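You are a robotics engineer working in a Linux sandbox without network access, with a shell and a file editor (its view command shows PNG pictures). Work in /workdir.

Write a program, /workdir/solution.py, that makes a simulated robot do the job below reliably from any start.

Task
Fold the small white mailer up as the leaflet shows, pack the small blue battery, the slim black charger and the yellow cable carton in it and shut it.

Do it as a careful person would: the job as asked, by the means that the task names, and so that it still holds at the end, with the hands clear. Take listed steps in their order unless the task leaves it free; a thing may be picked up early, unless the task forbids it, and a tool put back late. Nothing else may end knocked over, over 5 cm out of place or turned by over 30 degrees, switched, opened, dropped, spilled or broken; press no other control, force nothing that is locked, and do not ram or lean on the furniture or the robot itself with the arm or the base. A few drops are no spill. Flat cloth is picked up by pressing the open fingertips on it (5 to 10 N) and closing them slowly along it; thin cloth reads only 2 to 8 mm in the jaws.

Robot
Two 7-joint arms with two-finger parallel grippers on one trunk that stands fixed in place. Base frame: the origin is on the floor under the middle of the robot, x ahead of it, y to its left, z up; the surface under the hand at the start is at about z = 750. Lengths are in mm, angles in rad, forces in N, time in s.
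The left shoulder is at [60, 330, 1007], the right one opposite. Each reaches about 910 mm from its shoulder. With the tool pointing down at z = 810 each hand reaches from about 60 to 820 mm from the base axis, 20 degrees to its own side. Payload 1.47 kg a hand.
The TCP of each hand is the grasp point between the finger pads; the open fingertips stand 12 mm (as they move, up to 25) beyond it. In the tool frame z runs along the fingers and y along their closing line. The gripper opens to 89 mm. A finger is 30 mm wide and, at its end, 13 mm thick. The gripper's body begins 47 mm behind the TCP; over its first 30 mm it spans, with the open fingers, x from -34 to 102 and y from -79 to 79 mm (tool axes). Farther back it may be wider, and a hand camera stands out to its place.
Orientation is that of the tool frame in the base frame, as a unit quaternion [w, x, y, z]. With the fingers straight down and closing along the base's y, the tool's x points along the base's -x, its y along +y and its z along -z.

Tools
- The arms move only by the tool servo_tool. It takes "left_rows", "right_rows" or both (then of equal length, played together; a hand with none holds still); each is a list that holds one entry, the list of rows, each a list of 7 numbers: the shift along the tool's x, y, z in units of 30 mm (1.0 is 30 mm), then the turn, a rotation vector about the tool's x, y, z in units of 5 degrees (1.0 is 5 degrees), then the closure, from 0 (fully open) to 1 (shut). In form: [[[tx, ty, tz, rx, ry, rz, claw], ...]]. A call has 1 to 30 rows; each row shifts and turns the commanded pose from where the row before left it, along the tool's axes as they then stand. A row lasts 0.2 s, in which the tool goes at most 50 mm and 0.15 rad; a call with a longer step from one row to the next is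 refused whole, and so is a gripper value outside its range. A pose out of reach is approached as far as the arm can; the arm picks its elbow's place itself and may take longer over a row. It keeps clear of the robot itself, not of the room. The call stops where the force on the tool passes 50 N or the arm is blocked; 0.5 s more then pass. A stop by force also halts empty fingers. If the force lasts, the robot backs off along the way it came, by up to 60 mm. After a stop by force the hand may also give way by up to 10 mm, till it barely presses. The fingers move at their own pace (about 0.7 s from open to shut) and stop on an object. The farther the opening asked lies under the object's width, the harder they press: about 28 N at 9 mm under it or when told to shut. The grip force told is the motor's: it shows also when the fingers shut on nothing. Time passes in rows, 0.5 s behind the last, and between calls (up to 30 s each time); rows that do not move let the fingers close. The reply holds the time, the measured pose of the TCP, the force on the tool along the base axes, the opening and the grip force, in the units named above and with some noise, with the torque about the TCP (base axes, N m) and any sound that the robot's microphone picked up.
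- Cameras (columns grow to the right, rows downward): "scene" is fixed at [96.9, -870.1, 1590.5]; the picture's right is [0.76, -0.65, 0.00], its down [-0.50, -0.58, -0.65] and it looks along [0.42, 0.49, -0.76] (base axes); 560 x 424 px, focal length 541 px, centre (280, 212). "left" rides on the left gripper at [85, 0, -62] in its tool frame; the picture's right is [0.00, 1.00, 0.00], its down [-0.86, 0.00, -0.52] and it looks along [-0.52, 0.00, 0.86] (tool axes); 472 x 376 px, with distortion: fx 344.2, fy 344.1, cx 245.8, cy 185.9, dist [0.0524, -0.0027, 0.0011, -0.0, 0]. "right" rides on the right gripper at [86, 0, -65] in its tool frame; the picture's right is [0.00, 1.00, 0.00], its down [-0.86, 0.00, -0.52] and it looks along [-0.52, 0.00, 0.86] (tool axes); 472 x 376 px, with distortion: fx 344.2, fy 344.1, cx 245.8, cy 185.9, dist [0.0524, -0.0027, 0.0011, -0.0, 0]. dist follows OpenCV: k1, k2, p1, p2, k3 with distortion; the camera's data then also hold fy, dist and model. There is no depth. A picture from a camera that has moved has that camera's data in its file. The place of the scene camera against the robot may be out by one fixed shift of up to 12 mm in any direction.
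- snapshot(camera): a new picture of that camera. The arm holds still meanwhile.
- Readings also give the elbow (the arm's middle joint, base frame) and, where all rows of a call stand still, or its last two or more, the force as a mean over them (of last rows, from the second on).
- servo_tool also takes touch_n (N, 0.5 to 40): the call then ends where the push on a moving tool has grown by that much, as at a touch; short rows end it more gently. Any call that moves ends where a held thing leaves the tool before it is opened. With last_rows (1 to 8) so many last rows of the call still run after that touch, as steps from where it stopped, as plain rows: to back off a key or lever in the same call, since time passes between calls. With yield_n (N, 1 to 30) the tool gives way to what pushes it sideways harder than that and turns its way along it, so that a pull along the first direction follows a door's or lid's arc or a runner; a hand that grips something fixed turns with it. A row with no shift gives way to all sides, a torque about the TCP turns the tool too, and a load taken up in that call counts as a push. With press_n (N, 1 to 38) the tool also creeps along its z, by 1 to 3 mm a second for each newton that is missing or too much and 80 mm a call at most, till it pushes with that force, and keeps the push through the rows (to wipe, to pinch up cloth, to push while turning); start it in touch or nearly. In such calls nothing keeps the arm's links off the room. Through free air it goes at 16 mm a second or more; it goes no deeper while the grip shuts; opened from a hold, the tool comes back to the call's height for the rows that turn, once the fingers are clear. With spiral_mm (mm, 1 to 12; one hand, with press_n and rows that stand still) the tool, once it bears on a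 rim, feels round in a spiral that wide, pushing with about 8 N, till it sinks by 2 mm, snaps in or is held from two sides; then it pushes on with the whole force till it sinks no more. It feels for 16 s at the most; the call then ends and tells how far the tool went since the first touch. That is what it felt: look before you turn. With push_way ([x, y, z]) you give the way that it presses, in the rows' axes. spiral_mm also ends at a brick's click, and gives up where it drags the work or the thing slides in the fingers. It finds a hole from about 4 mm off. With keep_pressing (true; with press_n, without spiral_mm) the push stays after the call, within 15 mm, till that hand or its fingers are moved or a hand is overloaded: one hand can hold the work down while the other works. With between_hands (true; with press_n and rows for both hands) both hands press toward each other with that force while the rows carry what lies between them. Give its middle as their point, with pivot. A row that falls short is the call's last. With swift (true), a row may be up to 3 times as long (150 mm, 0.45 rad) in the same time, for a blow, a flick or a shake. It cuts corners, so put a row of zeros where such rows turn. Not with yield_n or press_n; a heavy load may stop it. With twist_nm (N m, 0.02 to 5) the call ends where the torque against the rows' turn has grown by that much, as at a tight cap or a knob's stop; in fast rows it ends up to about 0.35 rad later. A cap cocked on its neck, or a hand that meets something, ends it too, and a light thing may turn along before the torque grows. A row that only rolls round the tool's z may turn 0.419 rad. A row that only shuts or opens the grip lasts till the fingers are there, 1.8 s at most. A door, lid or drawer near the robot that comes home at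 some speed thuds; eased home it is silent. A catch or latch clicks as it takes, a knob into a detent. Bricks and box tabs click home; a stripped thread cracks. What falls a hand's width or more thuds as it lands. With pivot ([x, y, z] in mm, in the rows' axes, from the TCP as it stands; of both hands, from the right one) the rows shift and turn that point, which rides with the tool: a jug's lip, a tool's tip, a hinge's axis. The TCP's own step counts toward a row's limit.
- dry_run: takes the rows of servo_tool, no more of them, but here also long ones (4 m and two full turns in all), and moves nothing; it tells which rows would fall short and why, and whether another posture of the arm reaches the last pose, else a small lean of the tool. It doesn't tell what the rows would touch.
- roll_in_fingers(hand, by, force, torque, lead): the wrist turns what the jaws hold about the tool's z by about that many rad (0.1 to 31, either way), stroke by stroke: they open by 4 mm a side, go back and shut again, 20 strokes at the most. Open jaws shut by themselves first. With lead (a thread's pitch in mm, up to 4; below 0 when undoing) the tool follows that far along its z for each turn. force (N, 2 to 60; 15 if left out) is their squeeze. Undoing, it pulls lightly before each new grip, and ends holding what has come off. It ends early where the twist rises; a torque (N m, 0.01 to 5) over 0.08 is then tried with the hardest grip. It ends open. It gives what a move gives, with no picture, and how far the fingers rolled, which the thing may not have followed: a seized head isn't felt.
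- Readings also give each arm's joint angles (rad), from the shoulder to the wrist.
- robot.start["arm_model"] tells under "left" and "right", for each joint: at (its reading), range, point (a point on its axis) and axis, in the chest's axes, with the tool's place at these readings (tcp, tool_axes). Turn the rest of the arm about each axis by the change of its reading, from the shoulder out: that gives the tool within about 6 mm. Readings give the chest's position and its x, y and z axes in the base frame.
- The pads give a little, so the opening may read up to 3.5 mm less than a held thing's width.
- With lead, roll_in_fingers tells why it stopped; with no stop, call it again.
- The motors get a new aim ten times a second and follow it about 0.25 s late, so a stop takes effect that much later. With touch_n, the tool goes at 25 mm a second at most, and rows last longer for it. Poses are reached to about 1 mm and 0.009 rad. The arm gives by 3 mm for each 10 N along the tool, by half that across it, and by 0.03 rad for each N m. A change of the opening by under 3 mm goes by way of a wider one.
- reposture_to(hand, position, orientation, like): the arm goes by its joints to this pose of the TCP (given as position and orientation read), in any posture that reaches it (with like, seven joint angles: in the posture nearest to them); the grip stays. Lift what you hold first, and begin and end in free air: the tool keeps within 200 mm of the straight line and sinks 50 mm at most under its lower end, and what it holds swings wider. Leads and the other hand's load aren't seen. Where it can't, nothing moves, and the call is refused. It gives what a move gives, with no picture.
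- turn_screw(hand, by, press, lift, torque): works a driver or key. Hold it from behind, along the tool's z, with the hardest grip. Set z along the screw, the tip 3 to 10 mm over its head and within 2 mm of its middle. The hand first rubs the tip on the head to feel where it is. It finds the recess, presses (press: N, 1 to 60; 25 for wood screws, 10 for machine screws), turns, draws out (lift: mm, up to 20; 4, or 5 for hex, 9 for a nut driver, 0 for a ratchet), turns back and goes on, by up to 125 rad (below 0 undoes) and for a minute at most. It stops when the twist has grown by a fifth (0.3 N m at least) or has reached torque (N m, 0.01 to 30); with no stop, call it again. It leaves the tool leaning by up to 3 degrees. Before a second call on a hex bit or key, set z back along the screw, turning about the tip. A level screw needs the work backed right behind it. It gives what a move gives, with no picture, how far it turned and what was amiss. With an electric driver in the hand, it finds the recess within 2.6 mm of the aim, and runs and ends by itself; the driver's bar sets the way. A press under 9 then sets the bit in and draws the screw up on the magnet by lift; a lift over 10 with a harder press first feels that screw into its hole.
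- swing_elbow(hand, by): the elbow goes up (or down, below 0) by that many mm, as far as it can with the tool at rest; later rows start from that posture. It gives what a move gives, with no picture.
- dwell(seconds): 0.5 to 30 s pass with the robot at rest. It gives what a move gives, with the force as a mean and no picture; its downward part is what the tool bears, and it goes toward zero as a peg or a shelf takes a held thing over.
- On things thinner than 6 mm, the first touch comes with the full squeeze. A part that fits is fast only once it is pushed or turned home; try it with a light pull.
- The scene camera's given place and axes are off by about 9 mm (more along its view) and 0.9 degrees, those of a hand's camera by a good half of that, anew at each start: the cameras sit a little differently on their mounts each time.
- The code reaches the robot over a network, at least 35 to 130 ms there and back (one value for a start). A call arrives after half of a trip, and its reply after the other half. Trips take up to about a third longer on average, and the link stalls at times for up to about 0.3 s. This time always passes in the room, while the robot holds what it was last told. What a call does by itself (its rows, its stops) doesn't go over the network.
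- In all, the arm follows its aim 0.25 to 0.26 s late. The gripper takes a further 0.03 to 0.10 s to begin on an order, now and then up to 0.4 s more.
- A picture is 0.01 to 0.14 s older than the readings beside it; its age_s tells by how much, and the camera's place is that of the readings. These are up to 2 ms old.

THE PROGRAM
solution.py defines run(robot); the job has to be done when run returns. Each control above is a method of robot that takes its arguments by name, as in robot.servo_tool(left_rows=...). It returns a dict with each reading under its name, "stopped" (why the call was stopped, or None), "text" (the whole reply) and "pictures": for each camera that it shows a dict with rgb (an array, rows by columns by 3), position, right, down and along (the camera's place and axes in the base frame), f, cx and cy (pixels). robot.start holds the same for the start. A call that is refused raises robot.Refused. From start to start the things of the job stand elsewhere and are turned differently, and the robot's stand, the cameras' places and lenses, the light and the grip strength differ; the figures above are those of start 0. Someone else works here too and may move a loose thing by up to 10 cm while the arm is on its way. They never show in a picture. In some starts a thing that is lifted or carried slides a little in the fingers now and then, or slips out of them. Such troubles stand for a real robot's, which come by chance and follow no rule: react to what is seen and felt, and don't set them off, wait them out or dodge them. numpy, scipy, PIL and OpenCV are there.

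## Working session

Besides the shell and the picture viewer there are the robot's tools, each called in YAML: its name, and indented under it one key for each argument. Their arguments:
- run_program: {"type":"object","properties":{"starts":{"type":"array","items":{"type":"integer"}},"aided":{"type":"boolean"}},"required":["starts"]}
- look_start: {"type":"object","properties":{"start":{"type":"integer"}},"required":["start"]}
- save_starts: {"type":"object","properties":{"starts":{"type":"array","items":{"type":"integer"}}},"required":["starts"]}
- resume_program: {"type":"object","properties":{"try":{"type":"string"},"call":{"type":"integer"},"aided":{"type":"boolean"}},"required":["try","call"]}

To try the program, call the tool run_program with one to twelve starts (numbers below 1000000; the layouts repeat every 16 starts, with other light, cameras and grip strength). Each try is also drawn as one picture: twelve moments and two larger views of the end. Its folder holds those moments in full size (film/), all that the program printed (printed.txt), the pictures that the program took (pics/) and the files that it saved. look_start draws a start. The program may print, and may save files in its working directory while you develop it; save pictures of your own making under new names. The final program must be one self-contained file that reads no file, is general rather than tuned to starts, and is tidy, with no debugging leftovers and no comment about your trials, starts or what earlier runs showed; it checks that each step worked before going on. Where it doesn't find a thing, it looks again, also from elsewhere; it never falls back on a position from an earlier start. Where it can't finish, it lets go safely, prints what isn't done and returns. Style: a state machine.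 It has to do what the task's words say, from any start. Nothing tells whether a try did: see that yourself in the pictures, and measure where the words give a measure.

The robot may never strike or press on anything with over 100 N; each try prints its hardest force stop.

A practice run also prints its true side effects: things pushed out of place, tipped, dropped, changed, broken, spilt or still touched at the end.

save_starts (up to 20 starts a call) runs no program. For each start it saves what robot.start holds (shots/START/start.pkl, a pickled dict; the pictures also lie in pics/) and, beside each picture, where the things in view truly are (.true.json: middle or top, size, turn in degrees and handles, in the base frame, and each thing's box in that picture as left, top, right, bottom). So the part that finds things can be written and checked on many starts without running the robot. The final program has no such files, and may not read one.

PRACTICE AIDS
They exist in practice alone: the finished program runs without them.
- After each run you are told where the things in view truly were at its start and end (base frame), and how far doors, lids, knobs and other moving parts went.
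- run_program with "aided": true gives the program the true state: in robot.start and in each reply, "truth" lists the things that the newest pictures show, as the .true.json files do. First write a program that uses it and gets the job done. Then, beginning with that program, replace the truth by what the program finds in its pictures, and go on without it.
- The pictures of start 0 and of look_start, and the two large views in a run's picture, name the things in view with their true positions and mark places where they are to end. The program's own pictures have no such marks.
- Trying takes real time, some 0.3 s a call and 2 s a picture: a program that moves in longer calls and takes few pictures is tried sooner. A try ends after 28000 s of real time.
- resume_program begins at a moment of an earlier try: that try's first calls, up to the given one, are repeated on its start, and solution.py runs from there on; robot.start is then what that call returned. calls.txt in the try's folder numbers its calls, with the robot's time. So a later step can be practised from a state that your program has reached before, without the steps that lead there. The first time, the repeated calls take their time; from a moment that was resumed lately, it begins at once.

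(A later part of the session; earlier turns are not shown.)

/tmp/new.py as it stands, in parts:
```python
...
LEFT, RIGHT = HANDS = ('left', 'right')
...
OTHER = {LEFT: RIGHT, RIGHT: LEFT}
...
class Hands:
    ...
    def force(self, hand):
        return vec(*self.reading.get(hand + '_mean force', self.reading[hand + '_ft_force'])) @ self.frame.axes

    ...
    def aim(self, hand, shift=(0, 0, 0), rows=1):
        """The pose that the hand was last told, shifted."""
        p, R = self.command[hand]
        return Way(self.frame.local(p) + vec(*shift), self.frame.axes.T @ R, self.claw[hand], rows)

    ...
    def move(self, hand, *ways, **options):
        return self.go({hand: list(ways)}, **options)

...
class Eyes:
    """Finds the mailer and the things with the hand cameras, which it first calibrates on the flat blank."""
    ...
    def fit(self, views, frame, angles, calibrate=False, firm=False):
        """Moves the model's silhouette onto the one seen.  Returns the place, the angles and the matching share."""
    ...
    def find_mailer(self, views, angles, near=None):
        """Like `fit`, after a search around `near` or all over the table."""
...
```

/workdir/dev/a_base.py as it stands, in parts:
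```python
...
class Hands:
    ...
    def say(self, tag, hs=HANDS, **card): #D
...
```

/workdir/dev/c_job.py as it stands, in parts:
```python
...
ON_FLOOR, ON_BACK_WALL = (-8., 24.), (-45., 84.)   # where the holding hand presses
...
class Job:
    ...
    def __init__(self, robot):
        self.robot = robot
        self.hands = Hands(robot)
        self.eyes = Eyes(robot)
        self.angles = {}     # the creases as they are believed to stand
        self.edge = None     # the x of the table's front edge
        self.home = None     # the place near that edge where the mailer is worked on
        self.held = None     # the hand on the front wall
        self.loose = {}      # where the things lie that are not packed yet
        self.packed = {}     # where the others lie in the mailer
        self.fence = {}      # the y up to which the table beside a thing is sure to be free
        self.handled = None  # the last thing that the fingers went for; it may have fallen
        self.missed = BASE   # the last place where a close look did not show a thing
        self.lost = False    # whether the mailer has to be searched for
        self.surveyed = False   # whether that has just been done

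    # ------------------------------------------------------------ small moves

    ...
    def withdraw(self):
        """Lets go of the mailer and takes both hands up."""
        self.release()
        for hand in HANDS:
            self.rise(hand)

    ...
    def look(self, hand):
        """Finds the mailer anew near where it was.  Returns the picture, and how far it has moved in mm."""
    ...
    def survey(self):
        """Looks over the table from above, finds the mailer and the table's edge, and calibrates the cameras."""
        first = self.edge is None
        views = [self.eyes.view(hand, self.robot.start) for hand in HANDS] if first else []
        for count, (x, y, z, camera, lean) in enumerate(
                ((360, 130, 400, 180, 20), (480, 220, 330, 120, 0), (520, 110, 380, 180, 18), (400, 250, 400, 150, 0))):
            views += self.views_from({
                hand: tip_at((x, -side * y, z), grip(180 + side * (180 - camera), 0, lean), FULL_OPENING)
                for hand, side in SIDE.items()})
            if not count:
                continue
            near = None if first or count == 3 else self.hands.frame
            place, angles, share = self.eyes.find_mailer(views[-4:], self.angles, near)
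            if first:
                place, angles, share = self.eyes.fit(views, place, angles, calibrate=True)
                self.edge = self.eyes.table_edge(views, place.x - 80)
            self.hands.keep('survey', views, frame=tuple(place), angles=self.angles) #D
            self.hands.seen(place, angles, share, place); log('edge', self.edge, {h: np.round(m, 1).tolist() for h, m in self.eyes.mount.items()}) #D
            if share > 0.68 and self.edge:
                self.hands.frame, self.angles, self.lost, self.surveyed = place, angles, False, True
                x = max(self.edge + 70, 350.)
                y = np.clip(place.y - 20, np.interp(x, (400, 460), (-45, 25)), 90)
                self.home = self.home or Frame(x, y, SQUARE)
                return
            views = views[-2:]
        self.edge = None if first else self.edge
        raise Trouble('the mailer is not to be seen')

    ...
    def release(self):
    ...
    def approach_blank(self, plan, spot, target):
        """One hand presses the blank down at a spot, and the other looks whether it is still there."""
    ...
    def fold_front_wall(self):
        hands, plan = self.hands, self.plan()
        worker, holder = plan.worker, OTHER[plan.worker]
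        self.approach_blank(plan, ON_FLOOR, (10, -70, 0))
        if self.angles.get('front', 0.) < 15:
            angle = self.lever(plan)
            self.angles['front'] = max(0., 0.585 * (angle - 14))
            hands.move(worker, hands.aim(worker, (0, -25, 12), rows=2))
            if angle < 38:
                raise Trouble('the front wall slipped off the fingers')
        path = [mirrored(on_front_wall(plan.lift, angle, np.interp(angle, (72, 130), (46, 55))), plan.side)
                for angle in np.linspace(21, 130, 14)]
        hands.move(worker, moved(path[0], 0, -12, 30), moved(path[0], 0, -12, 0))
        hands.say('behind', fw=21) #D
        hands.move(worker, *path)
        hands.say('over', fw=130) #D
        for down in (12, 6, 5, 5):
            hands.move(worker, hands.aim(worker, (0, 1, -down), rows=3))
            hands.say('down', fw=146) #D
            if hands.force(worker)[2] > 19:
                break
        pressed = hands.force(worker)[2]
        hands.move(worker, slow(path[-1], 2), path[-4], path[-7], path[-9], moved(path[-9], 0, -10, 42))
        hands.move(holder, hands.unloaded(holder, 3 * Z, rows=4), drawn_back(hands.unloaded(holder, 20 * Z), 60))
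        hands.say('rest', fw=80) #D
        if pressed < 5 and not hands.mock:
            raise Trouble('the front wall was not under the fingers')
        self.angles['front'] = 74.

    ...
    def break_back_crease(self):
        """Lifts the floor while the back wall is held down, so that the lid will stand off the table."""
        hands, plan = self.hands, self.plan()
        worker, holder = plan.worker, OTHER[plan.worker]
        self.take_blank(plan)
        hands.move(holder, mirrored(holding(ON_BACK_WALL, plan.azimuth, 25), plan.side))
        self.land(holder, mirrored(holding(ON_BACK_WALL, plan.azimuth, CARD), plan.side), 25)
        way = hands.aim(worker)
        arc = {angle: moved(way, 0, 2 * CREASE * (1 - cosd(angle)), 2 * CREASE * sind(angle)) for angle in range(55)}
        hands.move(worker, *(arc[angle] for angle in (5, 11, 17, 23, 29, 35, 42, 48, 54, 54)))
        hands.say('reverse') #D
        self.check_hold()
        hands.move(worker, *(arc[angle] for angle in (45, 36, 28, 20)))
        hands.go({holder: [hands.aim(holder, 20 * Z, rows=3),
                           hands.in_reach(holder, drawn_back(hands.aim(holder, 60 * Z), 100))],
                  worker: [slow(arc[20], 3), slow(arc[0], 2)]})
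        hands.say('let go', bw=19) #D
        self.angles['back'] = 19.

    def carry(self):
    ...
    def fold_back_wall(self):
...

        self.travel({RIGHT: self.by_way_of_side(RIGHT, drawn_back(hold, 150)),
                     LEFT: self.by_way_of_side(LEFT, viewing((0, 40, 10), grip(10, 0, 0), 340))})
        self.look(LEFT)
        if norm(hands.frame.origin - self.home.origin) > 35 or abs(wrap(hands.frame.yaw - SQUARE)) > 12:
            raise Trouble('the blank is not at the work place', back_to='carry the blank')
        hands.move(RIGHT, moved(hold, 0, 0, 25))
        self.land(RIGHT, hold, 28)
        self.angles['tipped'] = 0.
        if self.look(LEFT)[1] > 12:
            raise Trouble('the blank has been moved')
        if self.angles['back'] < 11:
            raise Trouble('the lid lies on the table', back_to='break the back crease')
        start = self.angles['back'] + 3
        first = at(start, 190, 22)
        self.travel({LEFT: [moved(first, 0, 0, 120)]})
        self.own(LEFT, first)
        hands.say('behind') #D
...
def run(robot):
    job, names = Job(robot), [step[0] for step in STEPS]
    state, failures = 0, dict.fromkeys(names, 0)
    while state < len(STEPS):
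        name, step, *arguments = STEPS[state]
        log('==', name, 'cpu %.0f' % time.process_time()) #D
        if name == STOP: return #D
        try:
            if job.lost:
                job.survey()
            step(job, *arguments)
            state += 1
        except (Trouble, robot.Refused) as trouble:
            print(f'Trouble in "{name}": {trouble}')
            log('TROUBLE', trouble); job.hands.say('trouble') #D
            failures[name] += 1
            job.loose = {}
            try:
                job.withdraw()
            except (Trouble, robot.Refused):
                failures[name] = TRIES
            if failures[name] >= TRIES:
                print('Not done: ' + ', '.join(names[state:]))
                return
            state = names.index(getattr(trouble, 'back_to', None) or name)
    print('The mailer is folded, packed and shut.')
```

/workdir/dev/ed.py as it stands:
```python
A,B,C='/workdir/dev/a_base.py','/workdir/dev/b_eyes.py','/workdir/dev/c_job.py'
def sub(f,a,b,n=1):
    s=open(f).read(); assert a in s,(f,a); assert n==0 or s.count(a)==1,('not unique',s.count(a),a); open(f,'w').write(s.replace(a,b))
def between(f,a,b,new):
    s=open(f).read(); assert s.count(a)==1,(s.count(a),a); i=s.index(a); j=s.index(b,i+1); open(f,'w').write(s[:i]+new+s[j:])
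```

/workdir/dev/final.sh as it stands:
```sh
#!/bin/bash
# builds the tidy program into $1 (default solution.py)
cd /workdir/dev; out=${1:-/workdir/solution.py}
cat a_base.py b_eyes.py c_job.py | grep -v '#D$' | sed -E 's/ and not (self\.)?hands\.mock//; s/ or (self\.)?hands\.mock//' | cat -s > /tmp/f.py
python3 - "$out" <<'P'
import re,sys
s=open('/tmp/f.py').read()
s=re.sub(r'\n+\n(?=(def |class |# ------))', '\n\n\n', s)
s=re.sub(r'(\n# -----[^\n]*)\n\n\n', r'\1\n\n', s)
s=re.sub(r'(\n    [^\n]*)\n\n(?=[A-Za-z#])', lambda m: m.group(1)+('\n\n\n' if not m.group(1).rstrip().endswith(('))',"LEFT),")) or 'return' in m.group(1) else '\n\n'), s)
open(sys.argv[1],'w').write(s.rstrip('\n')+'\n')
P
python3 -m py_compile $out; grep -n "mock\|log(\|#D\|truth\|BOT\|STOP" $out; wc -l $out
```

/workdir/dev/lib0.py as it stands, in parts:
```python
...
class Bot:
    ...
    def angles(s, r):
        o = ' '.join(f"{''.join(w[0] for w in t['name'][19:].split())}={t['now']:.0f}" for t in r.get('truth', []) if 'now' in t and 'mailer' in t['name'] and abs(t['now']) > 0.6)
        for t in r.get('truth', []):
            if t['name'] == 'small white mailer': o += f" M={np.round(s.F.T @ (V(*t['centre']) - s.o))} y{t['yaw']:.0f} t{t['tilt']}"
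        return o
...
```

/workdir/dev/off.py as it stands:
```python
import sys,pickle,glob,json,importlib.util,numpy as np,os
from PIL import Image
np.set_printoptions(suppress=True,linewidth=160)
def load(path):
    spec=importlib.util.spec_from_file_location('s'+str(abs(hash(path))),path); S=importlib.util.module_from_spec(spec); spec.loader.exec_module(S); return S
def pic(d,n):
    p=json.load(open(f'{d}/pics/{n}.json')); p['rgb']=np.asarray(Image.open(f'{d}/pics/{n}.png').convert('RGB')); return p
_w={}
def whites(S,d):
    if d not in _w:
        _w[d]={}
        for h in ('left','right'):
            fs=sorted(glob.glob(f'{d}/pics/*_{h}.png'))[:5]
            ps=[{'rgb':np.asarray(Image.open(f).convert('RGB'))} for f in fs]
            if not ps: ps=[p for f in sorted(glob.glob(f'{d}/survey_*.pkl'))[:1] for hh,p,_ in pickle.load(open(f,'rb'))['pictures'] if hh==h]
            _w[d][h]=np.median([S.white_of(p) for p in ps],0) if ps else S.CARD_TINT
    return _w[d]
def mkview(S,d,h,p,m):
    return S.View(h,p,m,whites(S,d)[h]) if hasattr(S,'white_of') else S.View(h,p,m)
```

View /workdir/runs/100_start234/film.png

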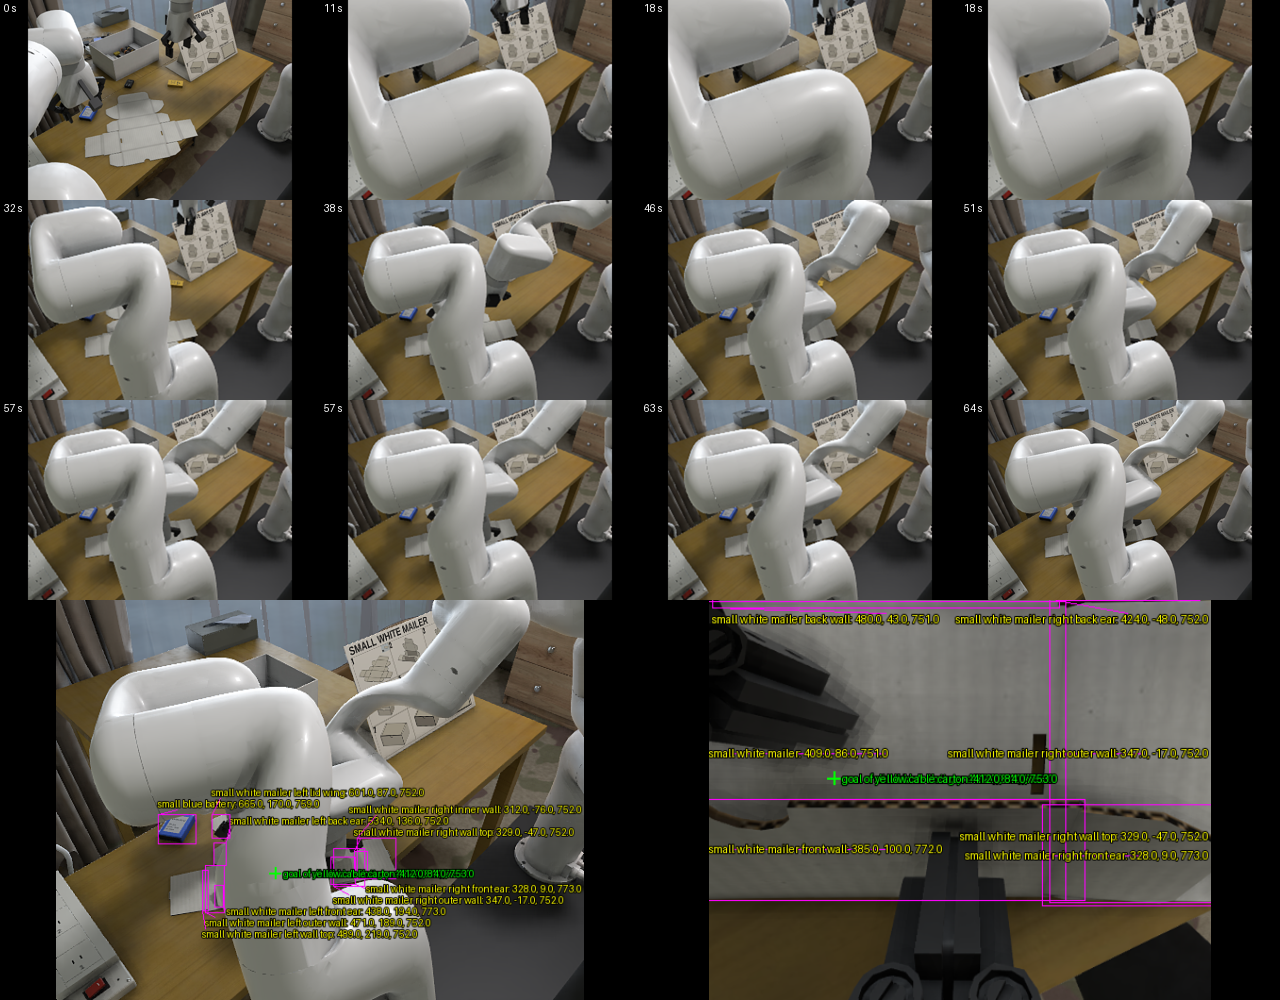

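```bash
cd /workdir; cp dev/c_job.py dev/c_job_v6.py; PYTHONPATH=dev python3 - <<'E'
from ed import *
sub(C,'''        self.surveyed = False   # whether that has just been done
''','''        self.surveyed = False   # whether that has just been done
        self.doubts = []     # how else the creases may stand if the present step breaks off
''')
sub(C,'''            place, angles, share = self.eyes.find_mailer(views[-4:], self.angles, near)
''','''            place, angles, share = max((self.eyes.find_mailer(views[-4:], {**self.angles, **doubt}, near)
                                        for doubt in [{}, *self.doubts]), key=lambda found: found[2])
''')
sub(C,'''                self.hands.frame, self.angles, self.lost, self.surveyed = place, angles, False, True
''','''                self.hands.frame, self.angles, self.doubts = place, angles, []
                self.lost, self.surveyed = False, True
''')
sub(C,'''        hands, plan = self.hands, self.plan()
        worker, holder = plan.worker, OTHER[plan.worker]
        self.approach_blank(plan, ON_FLOOR, (10, -70, 0))
''','''        if self.angles.get('front', 0.) > 66:
            return
        hands, plan = self.hands, self.plan()
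        worker, holder = plan.worker, OTHER[plan.worker]
        self.approach_blank(plan, ON_FLOOR, (10, -70, 0))
        self.doubts = [{'front': angle} for angle in (0., 18., 38., 58., 78.)]
''')
sub(C,'''        for down in (12, 6, 5, 5):
            hands.move(worker, hands.aim(worker, (0, 1, -down), rows=3))
            hands.say('down', fw=146) #D
            if hands.force(worker)[2] > 19:
                break
''','''        # A holding hand that leans along the wall is in its way, and the wall must not be wedged under it.
        enough, steps = (8, (6, 3, 3, 3, 3, 3)) if plan.azimuth > 140 else (19, (12, 6, 5, 5))
        for down in steps:
            hands.move(worker, hands.aim(worker, (0, down / 7, -down), rows=3))
            hands.say('down', fw=146) #D
            if hands.force(worker)[2] > enough:
                break
''')
sub(C,'''        way = hands.aim(worker)
        arc = {''','''        way, self.doubts = hands.aim(worker), [{'back': 0., 'tipped': 0.}, {'back': 19., 'tipped': 15.}]
        arc = {''')
sub(C,'''        self.angles['back'] = 19.
''','''        self.angles.update(back=19., tipped=15.)
''')
sub(C,'''        self.release()
        self.angles['tipped'] = 15.
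''','''        self.release()
''')
sub(C,'''        self.angles['tipped'] = 0.
        if self.look(LEFT)''','''        self.doubts = [{'tipped': 15.}] + [{'back': angle} for angle in (40., 62., 84.)]
        self.angles['tipped'] = 0.
        if self.look(LEFT)''')
sub(C,'''            if job.lost:
                job.survey()
            step(job, *arguments)
            state += 1
''','''            if job.lost or job.doubts:
                job.survey()
            step(job, *arguments)
            state, job.doubts = state + 1, []
''')
E
dev/final.sh /tmp/new.py; cat > /tmp/t3.py <<'E'
import sys,time; sys.path.insert(0,'/workdir/dev')
from off import *
S=load('/tmp/new.py'); d='/workdir/runs/099_start234'
e=S.Eyes(None); V=lambda n: mkview(S,d,n.split('_')[1],pic(d,n),e.mount[n.split('_')[1]])
vs=[V(os.path.basename(n)[:-4]) for n in sorted(glob.glob(d+'/pics/*t.png'))[:6]]
p,a,sh=e.find_mailer(vs[-4:],{}); p,a,sh=e.fit(vs,p,a,calibrate=True)
for views in (vs[-4:],[V(n) for n in '064_left 065_right 070_left 071_right'.split()]):
  for f in (0.,18.,38.,58.,78.):
    t=time.process_time(); r=e.find_mailer(views,{'front':f},p); print(f,np.round(r[0]),{k:round(v) for k,v in r[1].items()},round(r[2],2),round(time.process_time()-t,1))
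E
python3 /tmp/t3.py
```

```text
1854 /tmp/new.py
0.0 [408.  84. 239.] {'front': 0} 0.99 3.0
18.0 [408.  84. 239.] {'front': 0} 0.99 3.1
38.0 [408.  84. 239.] {'front': 0} 0.99 3.2
58.0 [408.  84. 239.] {'front': 16} 0.96 3.1
78.0 [409.  84. 239.] {'front': 81} 0.99 3.1
0.0 [407.  85. 239.] {'front': 0} 0.87 2.9
18.0 [407.  85. 239.] {'front': 0} 0.87 3.1
38.0 [407.  85. 239.] {'front': 79} 0.98 3.1
58.0 [407.  85. 239.] {'front': 79} 0.98 3.1
78.0 [407.  85. 239.] {'front': 80} 0.98 3.2
```

```bash
cd /workdir && ls dev && grep -n "doubts" dev/c_job.py && cmp solution.py dev/final_v6.py && echo same_v6
```

```text
a_base.py
a_base_swing.py
b_eyes.py
b_eyes_old.py
build.sh
c_job.py
c_job_settle_attempt.py
c_job_v4.py
c_job_v5.py
c_job_v6.py
cand.py
cast.npy
cast.py
e1.py
e10.py
e11.py
e12.py
e13.py
e2.py
e20.py
e3.py
e4.py
e5.py
e6.py
e7.py
e8.py
e9.py
ed.py
far.py
far1.py
far2.py
final.sh
final_v1.py
final_v2.py
final_v3.py
final_v4.py
final_v5.py
final_v6.py
fitik.py
fitk.py
geo.py
inb.py
last.sh
lg.sh
lib0.py
lib1.py
lint.py
mj.py
mock.py
mockall.sh
mont.py
off.py
ov.sh
part.sh
r1.py
r2.py
reg_look.py
reg_seek.py
s1.py
s1_flow3.py
s1_flow6.py
sheet.py
sol067.py
sol068.py
sol070.py
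t_j7.py
t_rp.py
vb.py
vc.py
ve.py
vi.py
vis.py
vp.py
vq.py
vr.py
vs.py
vt.py
vw.py
x1.py
x2.py
x3.py
x4.py
x5.py
x6.py
x7.py
x7a.py
x7b.py
156:        self.doubts = []     # how else the creases may stand if the present step breaks off
243:                                        for doubt in [{}, *self.doubts]), key=lambda found: found[2])
250:                self.hands.frame, self.angles, self.doubts = place, angles, []
446:        self.doubts = [{'front': angle} for angle in (0., 18., 38., 58., 78.)]
488:        way, self.doubts = hands.aim(worker), [{'back': 0., 'tipped': 0.}, {'back': 19., 'tipped': 15.}]
537:        self.doubts = [{'tipped': 15.}] + [{'back': angle} for angle in (40., 62., 84.)]
1125:            if job.lost or job.doubts:
1128:            state, job.doubts = state + 1, []
same_v6
```

```bash
cd /workdir && diff dev/c_job_v6.py dev/c_job.py; cat /tmp/t3.py
```

```text
155a156
>         self.doubts = []     # how else the creases may stand if the present step breaks off
241c242,243
<             place, angles, share = self.eyes.find_mailer(views[-4:], self.angles, near)
---
>             place, angles, share = max((self.eyes.find_mailer(views[-4:], {**self.angles, **doubt}, near)
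>                                         for doubt in [{}, *self.doubts]), key=lambda found: found[2])
248c250,251
<                 self.hands.frame, self.angles, self.lost, self.surveyed = place, angles, False, True
---
>                 self.hands.frame, self.angles, self.doubts = place, angles, []
>                 self.lost, self.surveyed = False, True
437a441,442
>         if self.angles.get('front', 0.) > 66:
>             return
440a446
>         self.doubts = [{'front': angle} for angle in (0., 18., 38., 58., 78.)]
453,454c459,462
<         for down in (12, 6, 5, 5):
<             hands.move(worker, hands.aim(worker, (0, 1, -down), rows=3))
---
>         # A holding hand that leans along the wall is in its way, and the wall must not be wedged under it.
>         enough, steps = (8, (6, 3, 3, 3, 3, 3)) if plan.azimuth > 140 else (19, (12, 6, 5, 5))
>         for down in steps:
>             hands.move(worker, hands.aim(worker, (0, down / 7, -down), rows=3))
456c464
<             if hands.force(worker)[2] > 19:
---
>             if hands.force(worker)[2] > enough:
480c488
<         way = hands.aim(worker)
---
>         way, self.doubts = hands.aim(worker), [{'back': 0., 'tipped': 0.}, {'back': 19., 'tipped': 15.}]
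490c498
<         self.angles['back'] = 19.
---
>         self.angles.update(back=19., tipped=15.)
510d517
<         self.angles['tipped'] = 15.
529a537
>         self.doubts = [{'tipped': 15.}] + [{'back': angle} for angle in (40., 62., 84.)]
1117c1125
<             if job.lost:
---
>             if job.lost or job.doubts:
1120c1128
<             state += 1
---
>             state, job.doubts = state + 1, []
import sys,time; sys.path.insert(0,'/workdir/dev')
from off import *
S=load('/tmp/new.py'); d='/workdir/runs/099_start234'
e=S.Eyes(None); V=lambda n: mkview(S,d,n.split('_')[1],pic(d,n),e.mount[n.split('_')[1]])
vs=[V(os.path.basename(n)[:-4]) for n in sorted(glob.glob(d+'/pics/*t.png'))[:6]]
p,a,sh=e.find_mailer(vs[-4:],{}); p,a,sh=e.fit(vs,p,a,calibrate=True)
for views in (vs[-4:],[V(n) for n in '064_left 065_right 070_left 071_right'.split()]):
  for f in (0.,18.,38.,58.,78.):
    t=time.process_time(); r=e.find_mailer(views,{'front':f},p); print(f,np.round(r[0]),{k:round(v) for k,v in r[1].items()},round(r[2],2),round(time.process_time()-t,1))
```

```bash
cd /workdir && sed -n 140,300p dev/c_job.py
```

```text
    def __init__(self, robot):
        self.robot = robot
        self.hands = Hands(robot)
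        self.eyes = Eyes(robot)
        self.angles = {}     # the creases as they are believed to stand
        self.edge = None     # the x of the table's front edge
        self.home = None     # the place near that edge where the mailer is worked on
        self.held = None     # the hand on the front wall
        self.loose = {}      # where the things lie that are not packed yet
        self.packed = {}     # where the others lie in the mailer
        self.fence = {}      # the y up to which the table beside a thing is sure to be free
        self.handled = None  # the last thing that the fingers went for; it may have fallen
        self.missed = BASE   # the last place where a close look did not show a thing
        self.lost = False    # whether the mailer has to be searched for
        self.surveyed = False   # whether that has just been done
        self.doubts = []     # how else the creases may stand if the present step breaks off

    # ------------------------------------------------------------ small moves

    def own(self, hand, *ways, **options):
        """Plays ways that are written for the right hand."""
        return self.hands.move(hand, *(mirrored(way, SIDE[hand]) for way in ways), **options)

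    def travel(self, ways):
        self.hands.travel({hand: [mirrored(way, SIDE[hand]) for way in path] for hand, path in ways.items()})

    def within(self, frame, way):
        """A way that is given in another frame."""
        own = self.hands.frame
        return way._replace(p=own.local(frame.world(way.p)), R=own.axes.T @ frame.axes @ way.R)

    def ease(self, hand, frame, way):
        return self.hands.arm[hand].ease(frame.world(way.p), frame.axes @ way.R)

    def land(self, hand, way, force, above=8., below=8.):
        """Comes down until the fingers touch, which they should do at `way`, and presses."""
        self.hands.move(hand, moved(way, 0, 0, above))
        if not self.hands.move(hand, moved(way, 0, 0, -below), step=2, touch_n=2.5):
            raise Trouble('there was nothing under the fingers')
        self.hands.press(hand, force)

    def rise(self, hand):
        """Opens a hand a little and takes it up, higher than the lid."""
        hands = self.hands
        if hands.tip(hand)[2] < OVER_LID - 20:
            way = hands.unloaded(hand, rows=4)
            if hands.width(hand) > 1:
                way = way._replace(claw=claw_for(min(hands.width(hand) + 16, FULL_OPENING)))
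            hands.move(hand, way)
            back = drawn_back(slow(way, 1), 70)
            hands.travel({hand: [back, moved(back, 0, 0, max(0., OVER_LID - back.p[2]))]})

    def withdraw(self):
        """Lets go of the mailer and takes both hands up."""
        self.release()
        for hand in HANDS:
            self.rise(hand)

    # ------------------------------------------------------------ looking

    def look(self, hand):
        """Finds the mailer anew near where it was.  Returns the picture, and how far it has moved in mm."""
        view, before = self.eyes.view(hand), self.hands.frame
        place, angles, share = self.eyes.fit([view], before, self.angles)
        if share < 0.8:   # a wall that is hard to see may have been taken for another edge
            firm = self.eyes.fit([view], before, self.angles, firm=True)
            place, angles, share = firm if firm[2] > share else (place, angles, share)
        self.hands.seen(place, angles, share, before); self.hands.keep('look', [view], frame=tuple(before), angles=self.angles, held=bool(self.held)) #D
        certain, self.surveyed = self.held or self.surveyed, False
        if share < (0.4 if certain else 0.7):
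            self.lost = True
            raise Trouble('the mailer is not where it was')
        shift = before.local(place.origin)
        if self.held:   # the fingers tell the rest better than the camera does
            if abs(shift[1]) > 10 or abs(wrap(place.yaw - before.yaw)) > 8:
                raise Trouble('the mailer has slid in the fingers')
            along = (shift[0] + SIDE[hand] * SIDE_VIEW_ERROR) * X
            place = Frame(*before.world(along)[:2], before.yaw)
            self.held = self.held._replace(anchor=self.held.anchor - along)
        self.hands.frame = place
        if not self.angles.get('left outer'):   # after that the walls stand firm
            self.angles = angles
        return view, norm(shift) + 1.5 * abs(wrap(place.yaw - before.yaw))

    def views_from(self, poses):
        """Pictures from poses in the base frame."""
        self.hands.travel({hand: [self.within(BASE, way)] for hand, way in poses.items()})
        return [self.eyes.view(hand) for hand in poses]

    def survey(self):
        """Looks over the table from above, finds the mailer and the table's edge, and calibrates the cameras."""
        first = self.edge is None
        views = [self.eyes.view(hand, self.robot.start) for hand in HANDS] if first else []
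        for count, (x, y, z, camera, lean) in enumerate(
                ((360, 130, 400, 180, 20), (480, 220, 330, 120, 0), (520, 110, 380, 180, 18), (400, 250, 400, 150, 0))):
            views += self.views_from({
                hand: tip_at((x, -side * y, z), grip(180 + side * (180 - camera), 0, lean), FULL_OPENING)
                for hand, side in SIDE.items()})
            if not count:
                continue
            near = None if first or count == 3 else self.hands.frame
            place, angles, share = max((self.eyes.find_mailer(views[-4:], {**self.angles, **doubt}, near)
                                        for doubt in [{}, *self.doubts]), key=lambda found: found[2])
            if first:
                place, angles, share = self.eyes.fit(views, place, angles, calibrate=True)
                self.edge = self.eyes.table_edge(views, place.x - 80)
            self.hands.keep('survey', views, frame=tuple(place), angles=self.angles) #D
            self.hands.seen(place, angles, share, place); log('edge', self.edge, {h: np.round(m, 1).tolist() for h, m in self.eyes.mount.items()}) #D
            if share > 0.68 and self.edge:
                self.hands.frame, self.angles, self.doubts = place, angles, []
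                self.lost, self.surveyed = False, True
                x = max(self.edge + 70, 350.)
                y = np.clip(place.y - 20, np.interp(x, (400, 460), (-45, 25)), 90)
                self.home = self.home or Frame(x, y, SQUARE)
                return
            views = views[-2:]
        self.edge = None if first else self.edge
        raise Trouble('the mailer is not to be seen')

    # ------------------------------------------------------------ holding the front wall

    def pinch(self, hand, stance):
        more = np.interp(self.angles['front'], (55, 72), (12, 0))   # for a wall that leans further out
        astride = [jaws(stance, 42 + 2 * more, z - stance.z, -8 - more) for z in (100, 76, 52 - more)]
        closing = ((42, -8), (30, -7), (20, -6), (12, -4), (6, -1.5), (0, 0), (0, 0), (0, 0), (0, 0))
        self.hands.move(hand, *astride[:2])
        if self.hands.move(hand, astride[2], step=5, touch_n=5):
            raise Trouble('the fingers met the top of the front wall')
        self.hands.move(hand, *(jaws(stance, width, 0, v) for width, v in closing))
        self.held = Hold(hand, stance, vec(self.hands.tip(hand)[0], -CREASE - stance.z * sind(stance.tilt), 0))
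        self.angles['front'] = 90. - stance.tilt
        self.hands.say('pinched', [hand], fw=90 - stance.tilt) #D
        self.check_hold()

    def check_hold(self):
        if not 1.2 < self.hands.width(self.held.hand) < 6:
            raise Trouble('the front wall is not in the fingers')

    def follow(self):
        """Moves the mailer's frame along with the fingers that hold it."""
        frame = self.hands.frame
        x, y, _ = frame.world(self.hands.tip(self.held.hand) - self.held.anchor)
        self.hands.frame = Frame(x, y, frame.yaw)

    def shift_to(self, place):
        """The holding hand lifts the front wall a little and takes the mailer to a place."""
        hands, hand = self.hands, self.held.hand
        way = hands.unloaded(hand, 8 * Z, rows=2)
        hands.move(hand, way, self.within(place, way), self.within(place, moved(way, 0, 0, -8)), step=30, turn=0.06)
        hands.frame = place
        self.check_hold()

    def release(self):
        if not self.held:
            return
        self.follow()
        (hand, stance, _), self.held = self.held, None
        up = self.hands.tip(hand)[2] - stance.z + 1
        opening = ((8, -2), (16, -5), (28, -7), (42, -8), (42, -8))
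        self.hands.move(hand, jaws(stance, 0, up, rows=2), *(jaws(stance, width, up, v) for width, v in opening),
```

```bash
cd /workdir && sed -n 395,590p dev/c_job.py; sed -n 1095,1145p dev/c_job.py
```

```text
                 for lean in [(0, 0)] + [(azimuth, 20) for azimuth in range(camera + 90, camera + 271, 45)]]
        hands.travel({holder: [above], plan.worker: [min(views, key=cost)]})

    def approach_blank(self, plan, spot, target):
        """One hand presses the blank down at a spot, and the other looks whether it is still there."""
        hands, holder = self.hands, OTHER[plan.worker]
        self.over_blank(plan, spot, target, plan.lift[0])
        self.look(plan.worker)
        hands.move(holder, mirrored(holding(spot, plan.azimuth, 30), plan.side))
        self.land(holder, mirrored(holding(spot, plan.azimuth, CARD), plan.side), 30, above=14)
        hands.say('held') #D
        if self.look(plan.worker)[1] > 12:
            raise Trouble('the blank has been moved')

    def lever(self, plan):
        """Pushes on the front wall's edge and lifts it by friction.  Returns the angle that it reached."""
        hands, worker, holder, push = self.hands, plan.worker, OTHER[plan.worker], 14.
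        way = mirrored(corner((22, -CREASE - WALL - 4, 0), grip(plan.lift[0]), Y), plan.side)
        hands.move(worker, moved(way, 0, -4, 45), moved(way, 0, 0, 18), moved(way, 0, 0, 5),
                   slow(moved(way, 0, 0, -0.6), 2))
        for _ in range(8):
            height = hands.tip(worker)[2]
            lift = 0.7 if hands.force(worker)[2] > 2.5 else 0.3 - height if height > 0.5 else 0.
            hands.go({worker: [hands.aim(worker, (0, 3.5, lift), rows=2)],
                      holder: [hands.bearing(holder, vec(0, 3 - 0.4 * hands.force(worker)[1], 32))]})
            hands.say('push') #D
            if hands.mock: return 50. #D
            if -hands.force(worker)[1] > 0.7 * push:
                break
        else:
            return 0.
        start, angle = hands.tip(worker), 0.
        for count in range(14):
            out, further = rot(X, -angle) @ -Y, rot(X, -angle - min(4 + 3.5 * count, 12, 52 - angle)) @ -Y
            shift = (WALL - push / 1.6) * (further - out) - out * np.clip((push - hands.force(worker) @ out) / 2, -3, 4)
            hands.move(worker, hands.aim(worker, shift, rows=3))
            hands.say('up', [worker]) #D
            if hands.force(worker) @ out < push / 4:
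                break
            _, forward, up = hands.tip(worker) - start
            angle = heading((WALL - forward, up))
            if angle > 48:
                break
        return angle

    def fold_front_wall(self):
        if self.angles.get('front', 0.) > 66:
            return
        hands, plan = self.hands, self.plan()
        worker, holder = plan.worker, OTHER[plan.worker]
        self.approach_blank(plan, ON_FLOOR, (10, -70, 0))
        self.doubts = [{'front': angle} for angle in (0., 18., 38., 58., 78.)]
        if self.angles.get('front', 0.) < 15:
            angle = self.lever(plan)
            self.angles['front'] = max(0., 0.585 * (angle - 14))
            hands.move(worker, hands.aim(worker, (0, -25, 12), rows=2))
            if angle < 38:
                raise Trouble('the front wall slipped off the fingers')
        path = [mirrored(on_front_wall(plan.lift, angle, np.interp(angle, (72, 130), (46, 55))), plan.side)
                for angle in np.linspace(21, 130, 14)]
        hands.move(worker, moved(path[0], 0, -12, 30), moved(path[0], 0, -12, 0))
        hands.say('behind', fw=21) #D
        hands.move(worker, *path)
        hands.say('over', fw=130) #D
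        # A holding hand that leans along the wall is in its way, and the wall must not be wedged under it.
        enough, steps = (8, (6, 3, 3, 3, 3, 3)) if plan.azimuth > 140 else (19, (12, 6, 5, 5))
        for down in steps:
            hands.move(worker, hands.aim(worker, (0, down / 7, -down), rows=3))
            hands.say('down', fw=146) #D
            if hands.force(worker)[2] > enough:
                break
        pressed = hands.force(worker)[2]
        hands.move(worker, slow(path[-1], 2), path[-4], path[-7], path[-9], moved(path[-9], 0, -10, 42))
        hands.move(holder, hands.unloaded(holder, 3 * Z, rows=4), drawn_back(hands.unloaded(holder, 20 * Z), 60))
        hands.say('rest', fw=80) #D
        if pressed < 5 and not hands.mock:
            raise Trouble('the front wall was not under the fingers')
        self.angles['front'] = 74.

    def take_blank(self, plan):
        stance = Stance(plan.side, 50, 7, plan.pinch, 0, 0)
        if not self.held:
            self.over_blank(plan, ON_BACK_WALL, (20, -10, 10), plan.pinch)
            self.look(plan.worker)
            self.pinch(plan.worker, stance)

    def break_back_crease(self):
        """Lifts the floor while the back wall is held down, so that the lid will stand off the table."""
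        hands, plan = self.hands, self.plan()
        worker, holder = plan.worker, OTHER[plan.worker]
        self.take_blank(plan)
        hands.move(holder, mirrored(holding(ON_BACK_WALL, plan.azimuth, 25), plan.side))
        self.land(holder, mirrored(holding(ON_BACK_WALL, plan.azimuth, CARD), plan.side), 25)
        way, self.doubts = hands.aim(worker), [{'back': 0., 'tipped': 0.}, {'back': 19., 'tipped': 15.}]
        arc = {angle: moved(way, 0, 2 * CREASE * (1 - cosd(angle)), 2 * CREASE * sind(angle)) for angle in range(55)}
        hands.move(worker, *(arc[angle] for angle in (5, 11, 17, 23, 29, 35, 42, 48, 54, 54)))
        hands.say('reverse') #D
        self.check_hold()
        hands.move(worker, *(arc[angle] for angle in (45, 36, 28, 20)))
        hands.go({holder: [hands.aim(holder, 20 * Z, rows=3),
                           hands.in_reach(holder, drawn_back(hands.aim(holder, 60 * Z), 100))],
                  worker: [slow(arc[20], 3), slow(arc[0], 2)]})
        hands.say('let go', bw=19) #D
        self.angles.update(back=19., tipped=15.)

    def carry(self):
        """Carries the blank by its front wall to where both hands reach all of it."""
        hands = self.hands
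        if not self.held:
            self.take_blank(self.plan())
        worker, path = self.held.hand, self.carry_path()
        aside = mirrored(tip_at((260, 30, 230), grip(10)), SIDE[OTHER[worker]])
        hands.travel({OTHER[worker]: [hands.risen(OTHER[worker], 200), self.within(self.home, aside)]})
        way = hands.aim(worker)
        hands.move(worker, slow(self.aloft(way), 4))
        hands.say('lifted', [worker]) #D
        for place in path[1:]:
            hands.frame = place
            hands.move(worker, self.aloft(way), step=25, turn=0.08)
            self.check_hold()
        hands.move(worker, slow(way, 5))
        hands.say('carried', [worker]) #D
        self.release()

    def fold_back_wall(self):
        """The left hand lifts the lid by its end and folds the back wall over while the right holds the blank down."""
        hands = self.hands
        hold = holding((170, 0), 0, CARD)

        def at(angle, radius, back=0.):
            def wall(radius):
                return vec(-10, CREASE + back, CARD / 2) + rot(X, angle) @ vec(0, radius, -CARD / 2)
            R = rot(X, np.interp(angle, (22, 70), (12, 0))) @ grip(90, 0, 15)
            return corner(wall(radius) if angle > 90 else wall(217) - (217 - radius) * Z, R, -Y)

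        self.travel({RIGHT: self.by_way_of_side(RIGHT, drawn_back(hold, 150)),
                     LEFT: self.by_way_of_side(LEFT, viewing((0, 40, 10), grip(10, 0, 0), 340))})
        self.look(LEFT)
        if norm(hands.frame.origin - self.home.origin) > 35 or abs(wrap(hands.frame.yaw - SQUARE)) > 12:
            raise Trouble('the blank is not at the work place', back_to='carry the blank')
        hands.move(RIGHT, moved(hold, 0, 0, 25))
        self.land(RIGHT, hold, 28)
        self.doubts = [{'tipped': 15.}] + [{'back': angle} for angle in (40., 62., 84.)]
        self.angles['tipped'] = 0.
        if self.look(LEFT)[1] > 12:
            raise Trouble('the blank has been moved')
        if self.angles['back'] < 11:
            raise Trouble('the lid lies on the table', back_to='break the back crease')
        start = self.angles['back'] + 3
        first = at(start, 190, 22)
        self.travel({LEFT: [moved(first, 0, 0, 120)]})
        self.own(LEFT, first)
        hands.say('behind') #D
        up = [at(angle, 190) for angle in np.linspace(start, 118, 17)]
        down = [at(*point) for point in ((124, 175), (128, 150), (131, 125), (132, 100), (132, 78), (132, 55))]
        self.own(LEFT, *up)
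        hands.say('118', bw=118) #D
        self.own(LEFT, *down)
        hands.say('132', bw=132) #D
        for angle in (143, 150, 156, 161, 165, 168, 171, 174, 177):
            self.own(LEFT, slow(at(angle, 56), 3))
            _, v, z = hands.tip(LEFT)
            hands.say('down', bw=150) #D
            if hands.force(LEFT)[2] > 27 or heading((CREASE - v + TIP[0], z - 5)) < 24:
                break
        pressed = hands.force(LEFT)[2]
        self.own(LEFT, slow(down[-1], 2), *down[-2::-1], up[-1])
        hands.say('118', bw=118) #D
        self.own(LEFT, *(at(angle, 190) for angle in (108, 98, 88, 78, 70)), at(70, 245),
                 tip_at((100, 70, 250), grip(110)))
        hands.move(RIGHT, hands.unloaded(RIGHT, 3 * Z, rows=4), drawn_back(hands.unloaded(RIGHT, 20 * Z), 100))
        hands.say('rest', bw=80) #D
        if pressed < 8 and not hands.mock:
            raise Trouble('the back wall was not under the fingers')
        self.angles.update({'back': 86., 'left back ear': -15., 'right back ear': -15.})
        self.home = self.home._replace(x=max(self.home.x, 380.))   # hands that work from the side need more room

    # ------------------------------------------------------------ ears, wings and sides

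    def swing_in(self, hand, at, start=0):
        """Folds an upright panel right round against its wall, from where it springs back to square."""
        self.own(hand, at(start, clear=27),
                 *(at(angle) for angle in (*range(start, 160, 12), 160, 165, 170, 174, 174, 174)))
        resistance = abs(self.hands.force(hand)[1])
        self.hands.say('round %.1f' % resistance) #D
        self.own(hand, *(at(angle) for angle in (155, 135, 115, 95, 85)), at(85, out=48))
        self.hands.say('rest') #D
        if resistance < 1.2 and not self.hands.mock:
            raise Trouble('the fingers felt no card')

    def fold_ears(self, hand):
        self.hold(OTHER[hand], low=hand == LEFT, swing=True)
        for name, at in (('front', behind_front_ear), ('back', behind_back_ear)):
            if self.angles.get(f'{hand} {name} ear', 0.) < 60:
                start = at(0, 34, 30)
                above = [tip_at((165, -30, 110), start.R)] if self.hands.tip(hand)[2] > 100 else []


STEPS = (
    ('find the mailer', Job.survey),
    ('fold the front wall', Job.fold_front_wall),
    ('break the back crease', Job.break_back_crease),
    ('carry the blank', Job.carry),
    ('fold the back wall', Job.fold_back_wall),
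    ('fold the right ears', Job.fold_ears, RIGHT),
    ('fold the left ears', Job.fold_ears, LEFT),
    ('fold the left side', Job.fold_side, LEFT),
    ('fold the right side', Job.fold_side, RIGHT),
    ('pack the charger', Job.pack, CHARGER, -17., -1),
    ('pack the cable carton', Job.pack, CARTON, 15., 1),
    ('pack the battery', Job.pack, BATTERY, 0., 0),
    ('fold the left wing', Job.fold_wing, LEFT),
    ('fold the right wing', Job.fold_wing, RIGHT),
    ('fold the flap', Job.fold_flap),
    ('shut the lid', Job.shut_lid))
TRIES = 8


def run(robot):
    job, names = Job(robot), [step[0] for step in STEPS]
    state, failures = 0, dict.fromkeys(names, 0)
    while state < len(STEPS):
        name, step, *arguments = STEPS[state]
        log('==', name, 'cpu %.0f' % time.process_time()) #D
        if name == STOP: return #D
        try:
            if job.lost or job.doubts:
                job.survey()
            step(job, *arguments)
            state, job.doubts = state + 1, []
        except (Trouble, robot.Refused) as trouble:
            print(f'Trouble in "{name}": {trouble}')
            log('TROUBLE', trouble); job.hands.say('trouble') #D
            failures[name] += 1
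            job.loose = {}
            try:
                job.withdraw()
            except (Trouble, robot.Refused):
                failures[name] = TRIES
            if failures[name] >= TRIES:
                print('Not done: ' + ', '.join(names[state:]))
                return
            state = names.index(getattr(trouble, 'back_to', None) or name)
    print('The mailer is folded, packed and shut.')
```

```bash
cd /workdir && grep -n "def " dev/b_eyes.py; awk '/def find_mailer/,/def stands_out/' dev/b_eyes.py | head -120
```

```text
14:def mailer_panels():
16:    def symmetric(half):
44:def folded(angles):
67:def paleness(colours):
72:def white_of(picture):
85:    def __init__(self, hand, picture, mount, white):
97:    def is_table(self, colours):
101:    def eye(self):
104:    def project(self, points):
117:    def sample(image, pixels):
121:    def plan(self, image, middle, cells, cell, height=0.):
127:    def on_table(self, points):
132:    def mask(self, outlines):
138:    def smoothed(self, image, how, place, length):
143:    def colour(self, name, place, packed):
163:def search(views, images, outlines, middle, span, yaws, cell, ring):
195:    def __init__(self, robot):
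200:    def view(self, hand, reply=None):
209:    def rim(view, frame, faces, spacing=6.):
222:    def edges(self, view, frame, faces, reach):
262:    def fit(self, views, frame, angles, calibrate=False, firm=False):
272:        def model(values):
278:        def misses(values, seen):
300:    def find_mailer(self, views, angles, near=None):
302:        def images(view):
312:    def stands_out(view, frame, angles, changes):
324:    def table_edge(views, before):
336:    def find_thing(views, thing, near, span, packed=False):
338:        def images(view):
352:    def spot_thing(self, view, thing, near):
    def find_mailer(self, views, angles, near=None):
        """Like `fit`, after a search around `near` or all over the table."""
        def images(view):
            return view.card - 2 * view.table, view.table - 0.2 * view.card

        outlines = [outline for outline, _ in folded(angles).values()]
        yaws = near.yaw + np.arange(-48, 49, 4) if near else np.arange(0, 360, 6)
        place = search(views, images, outlines, near or (500, 30), 150 if near else 340, yaws, 8., 24)[1]
        place = search(views, images, outlines, place, 30, place.yaw + np.arange(-6, 7, 2), 3., 15)[1]
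        return self.fit(views, place, angles)

    @staticmethod
    def stands_out(view, frame, angles, changes):
```

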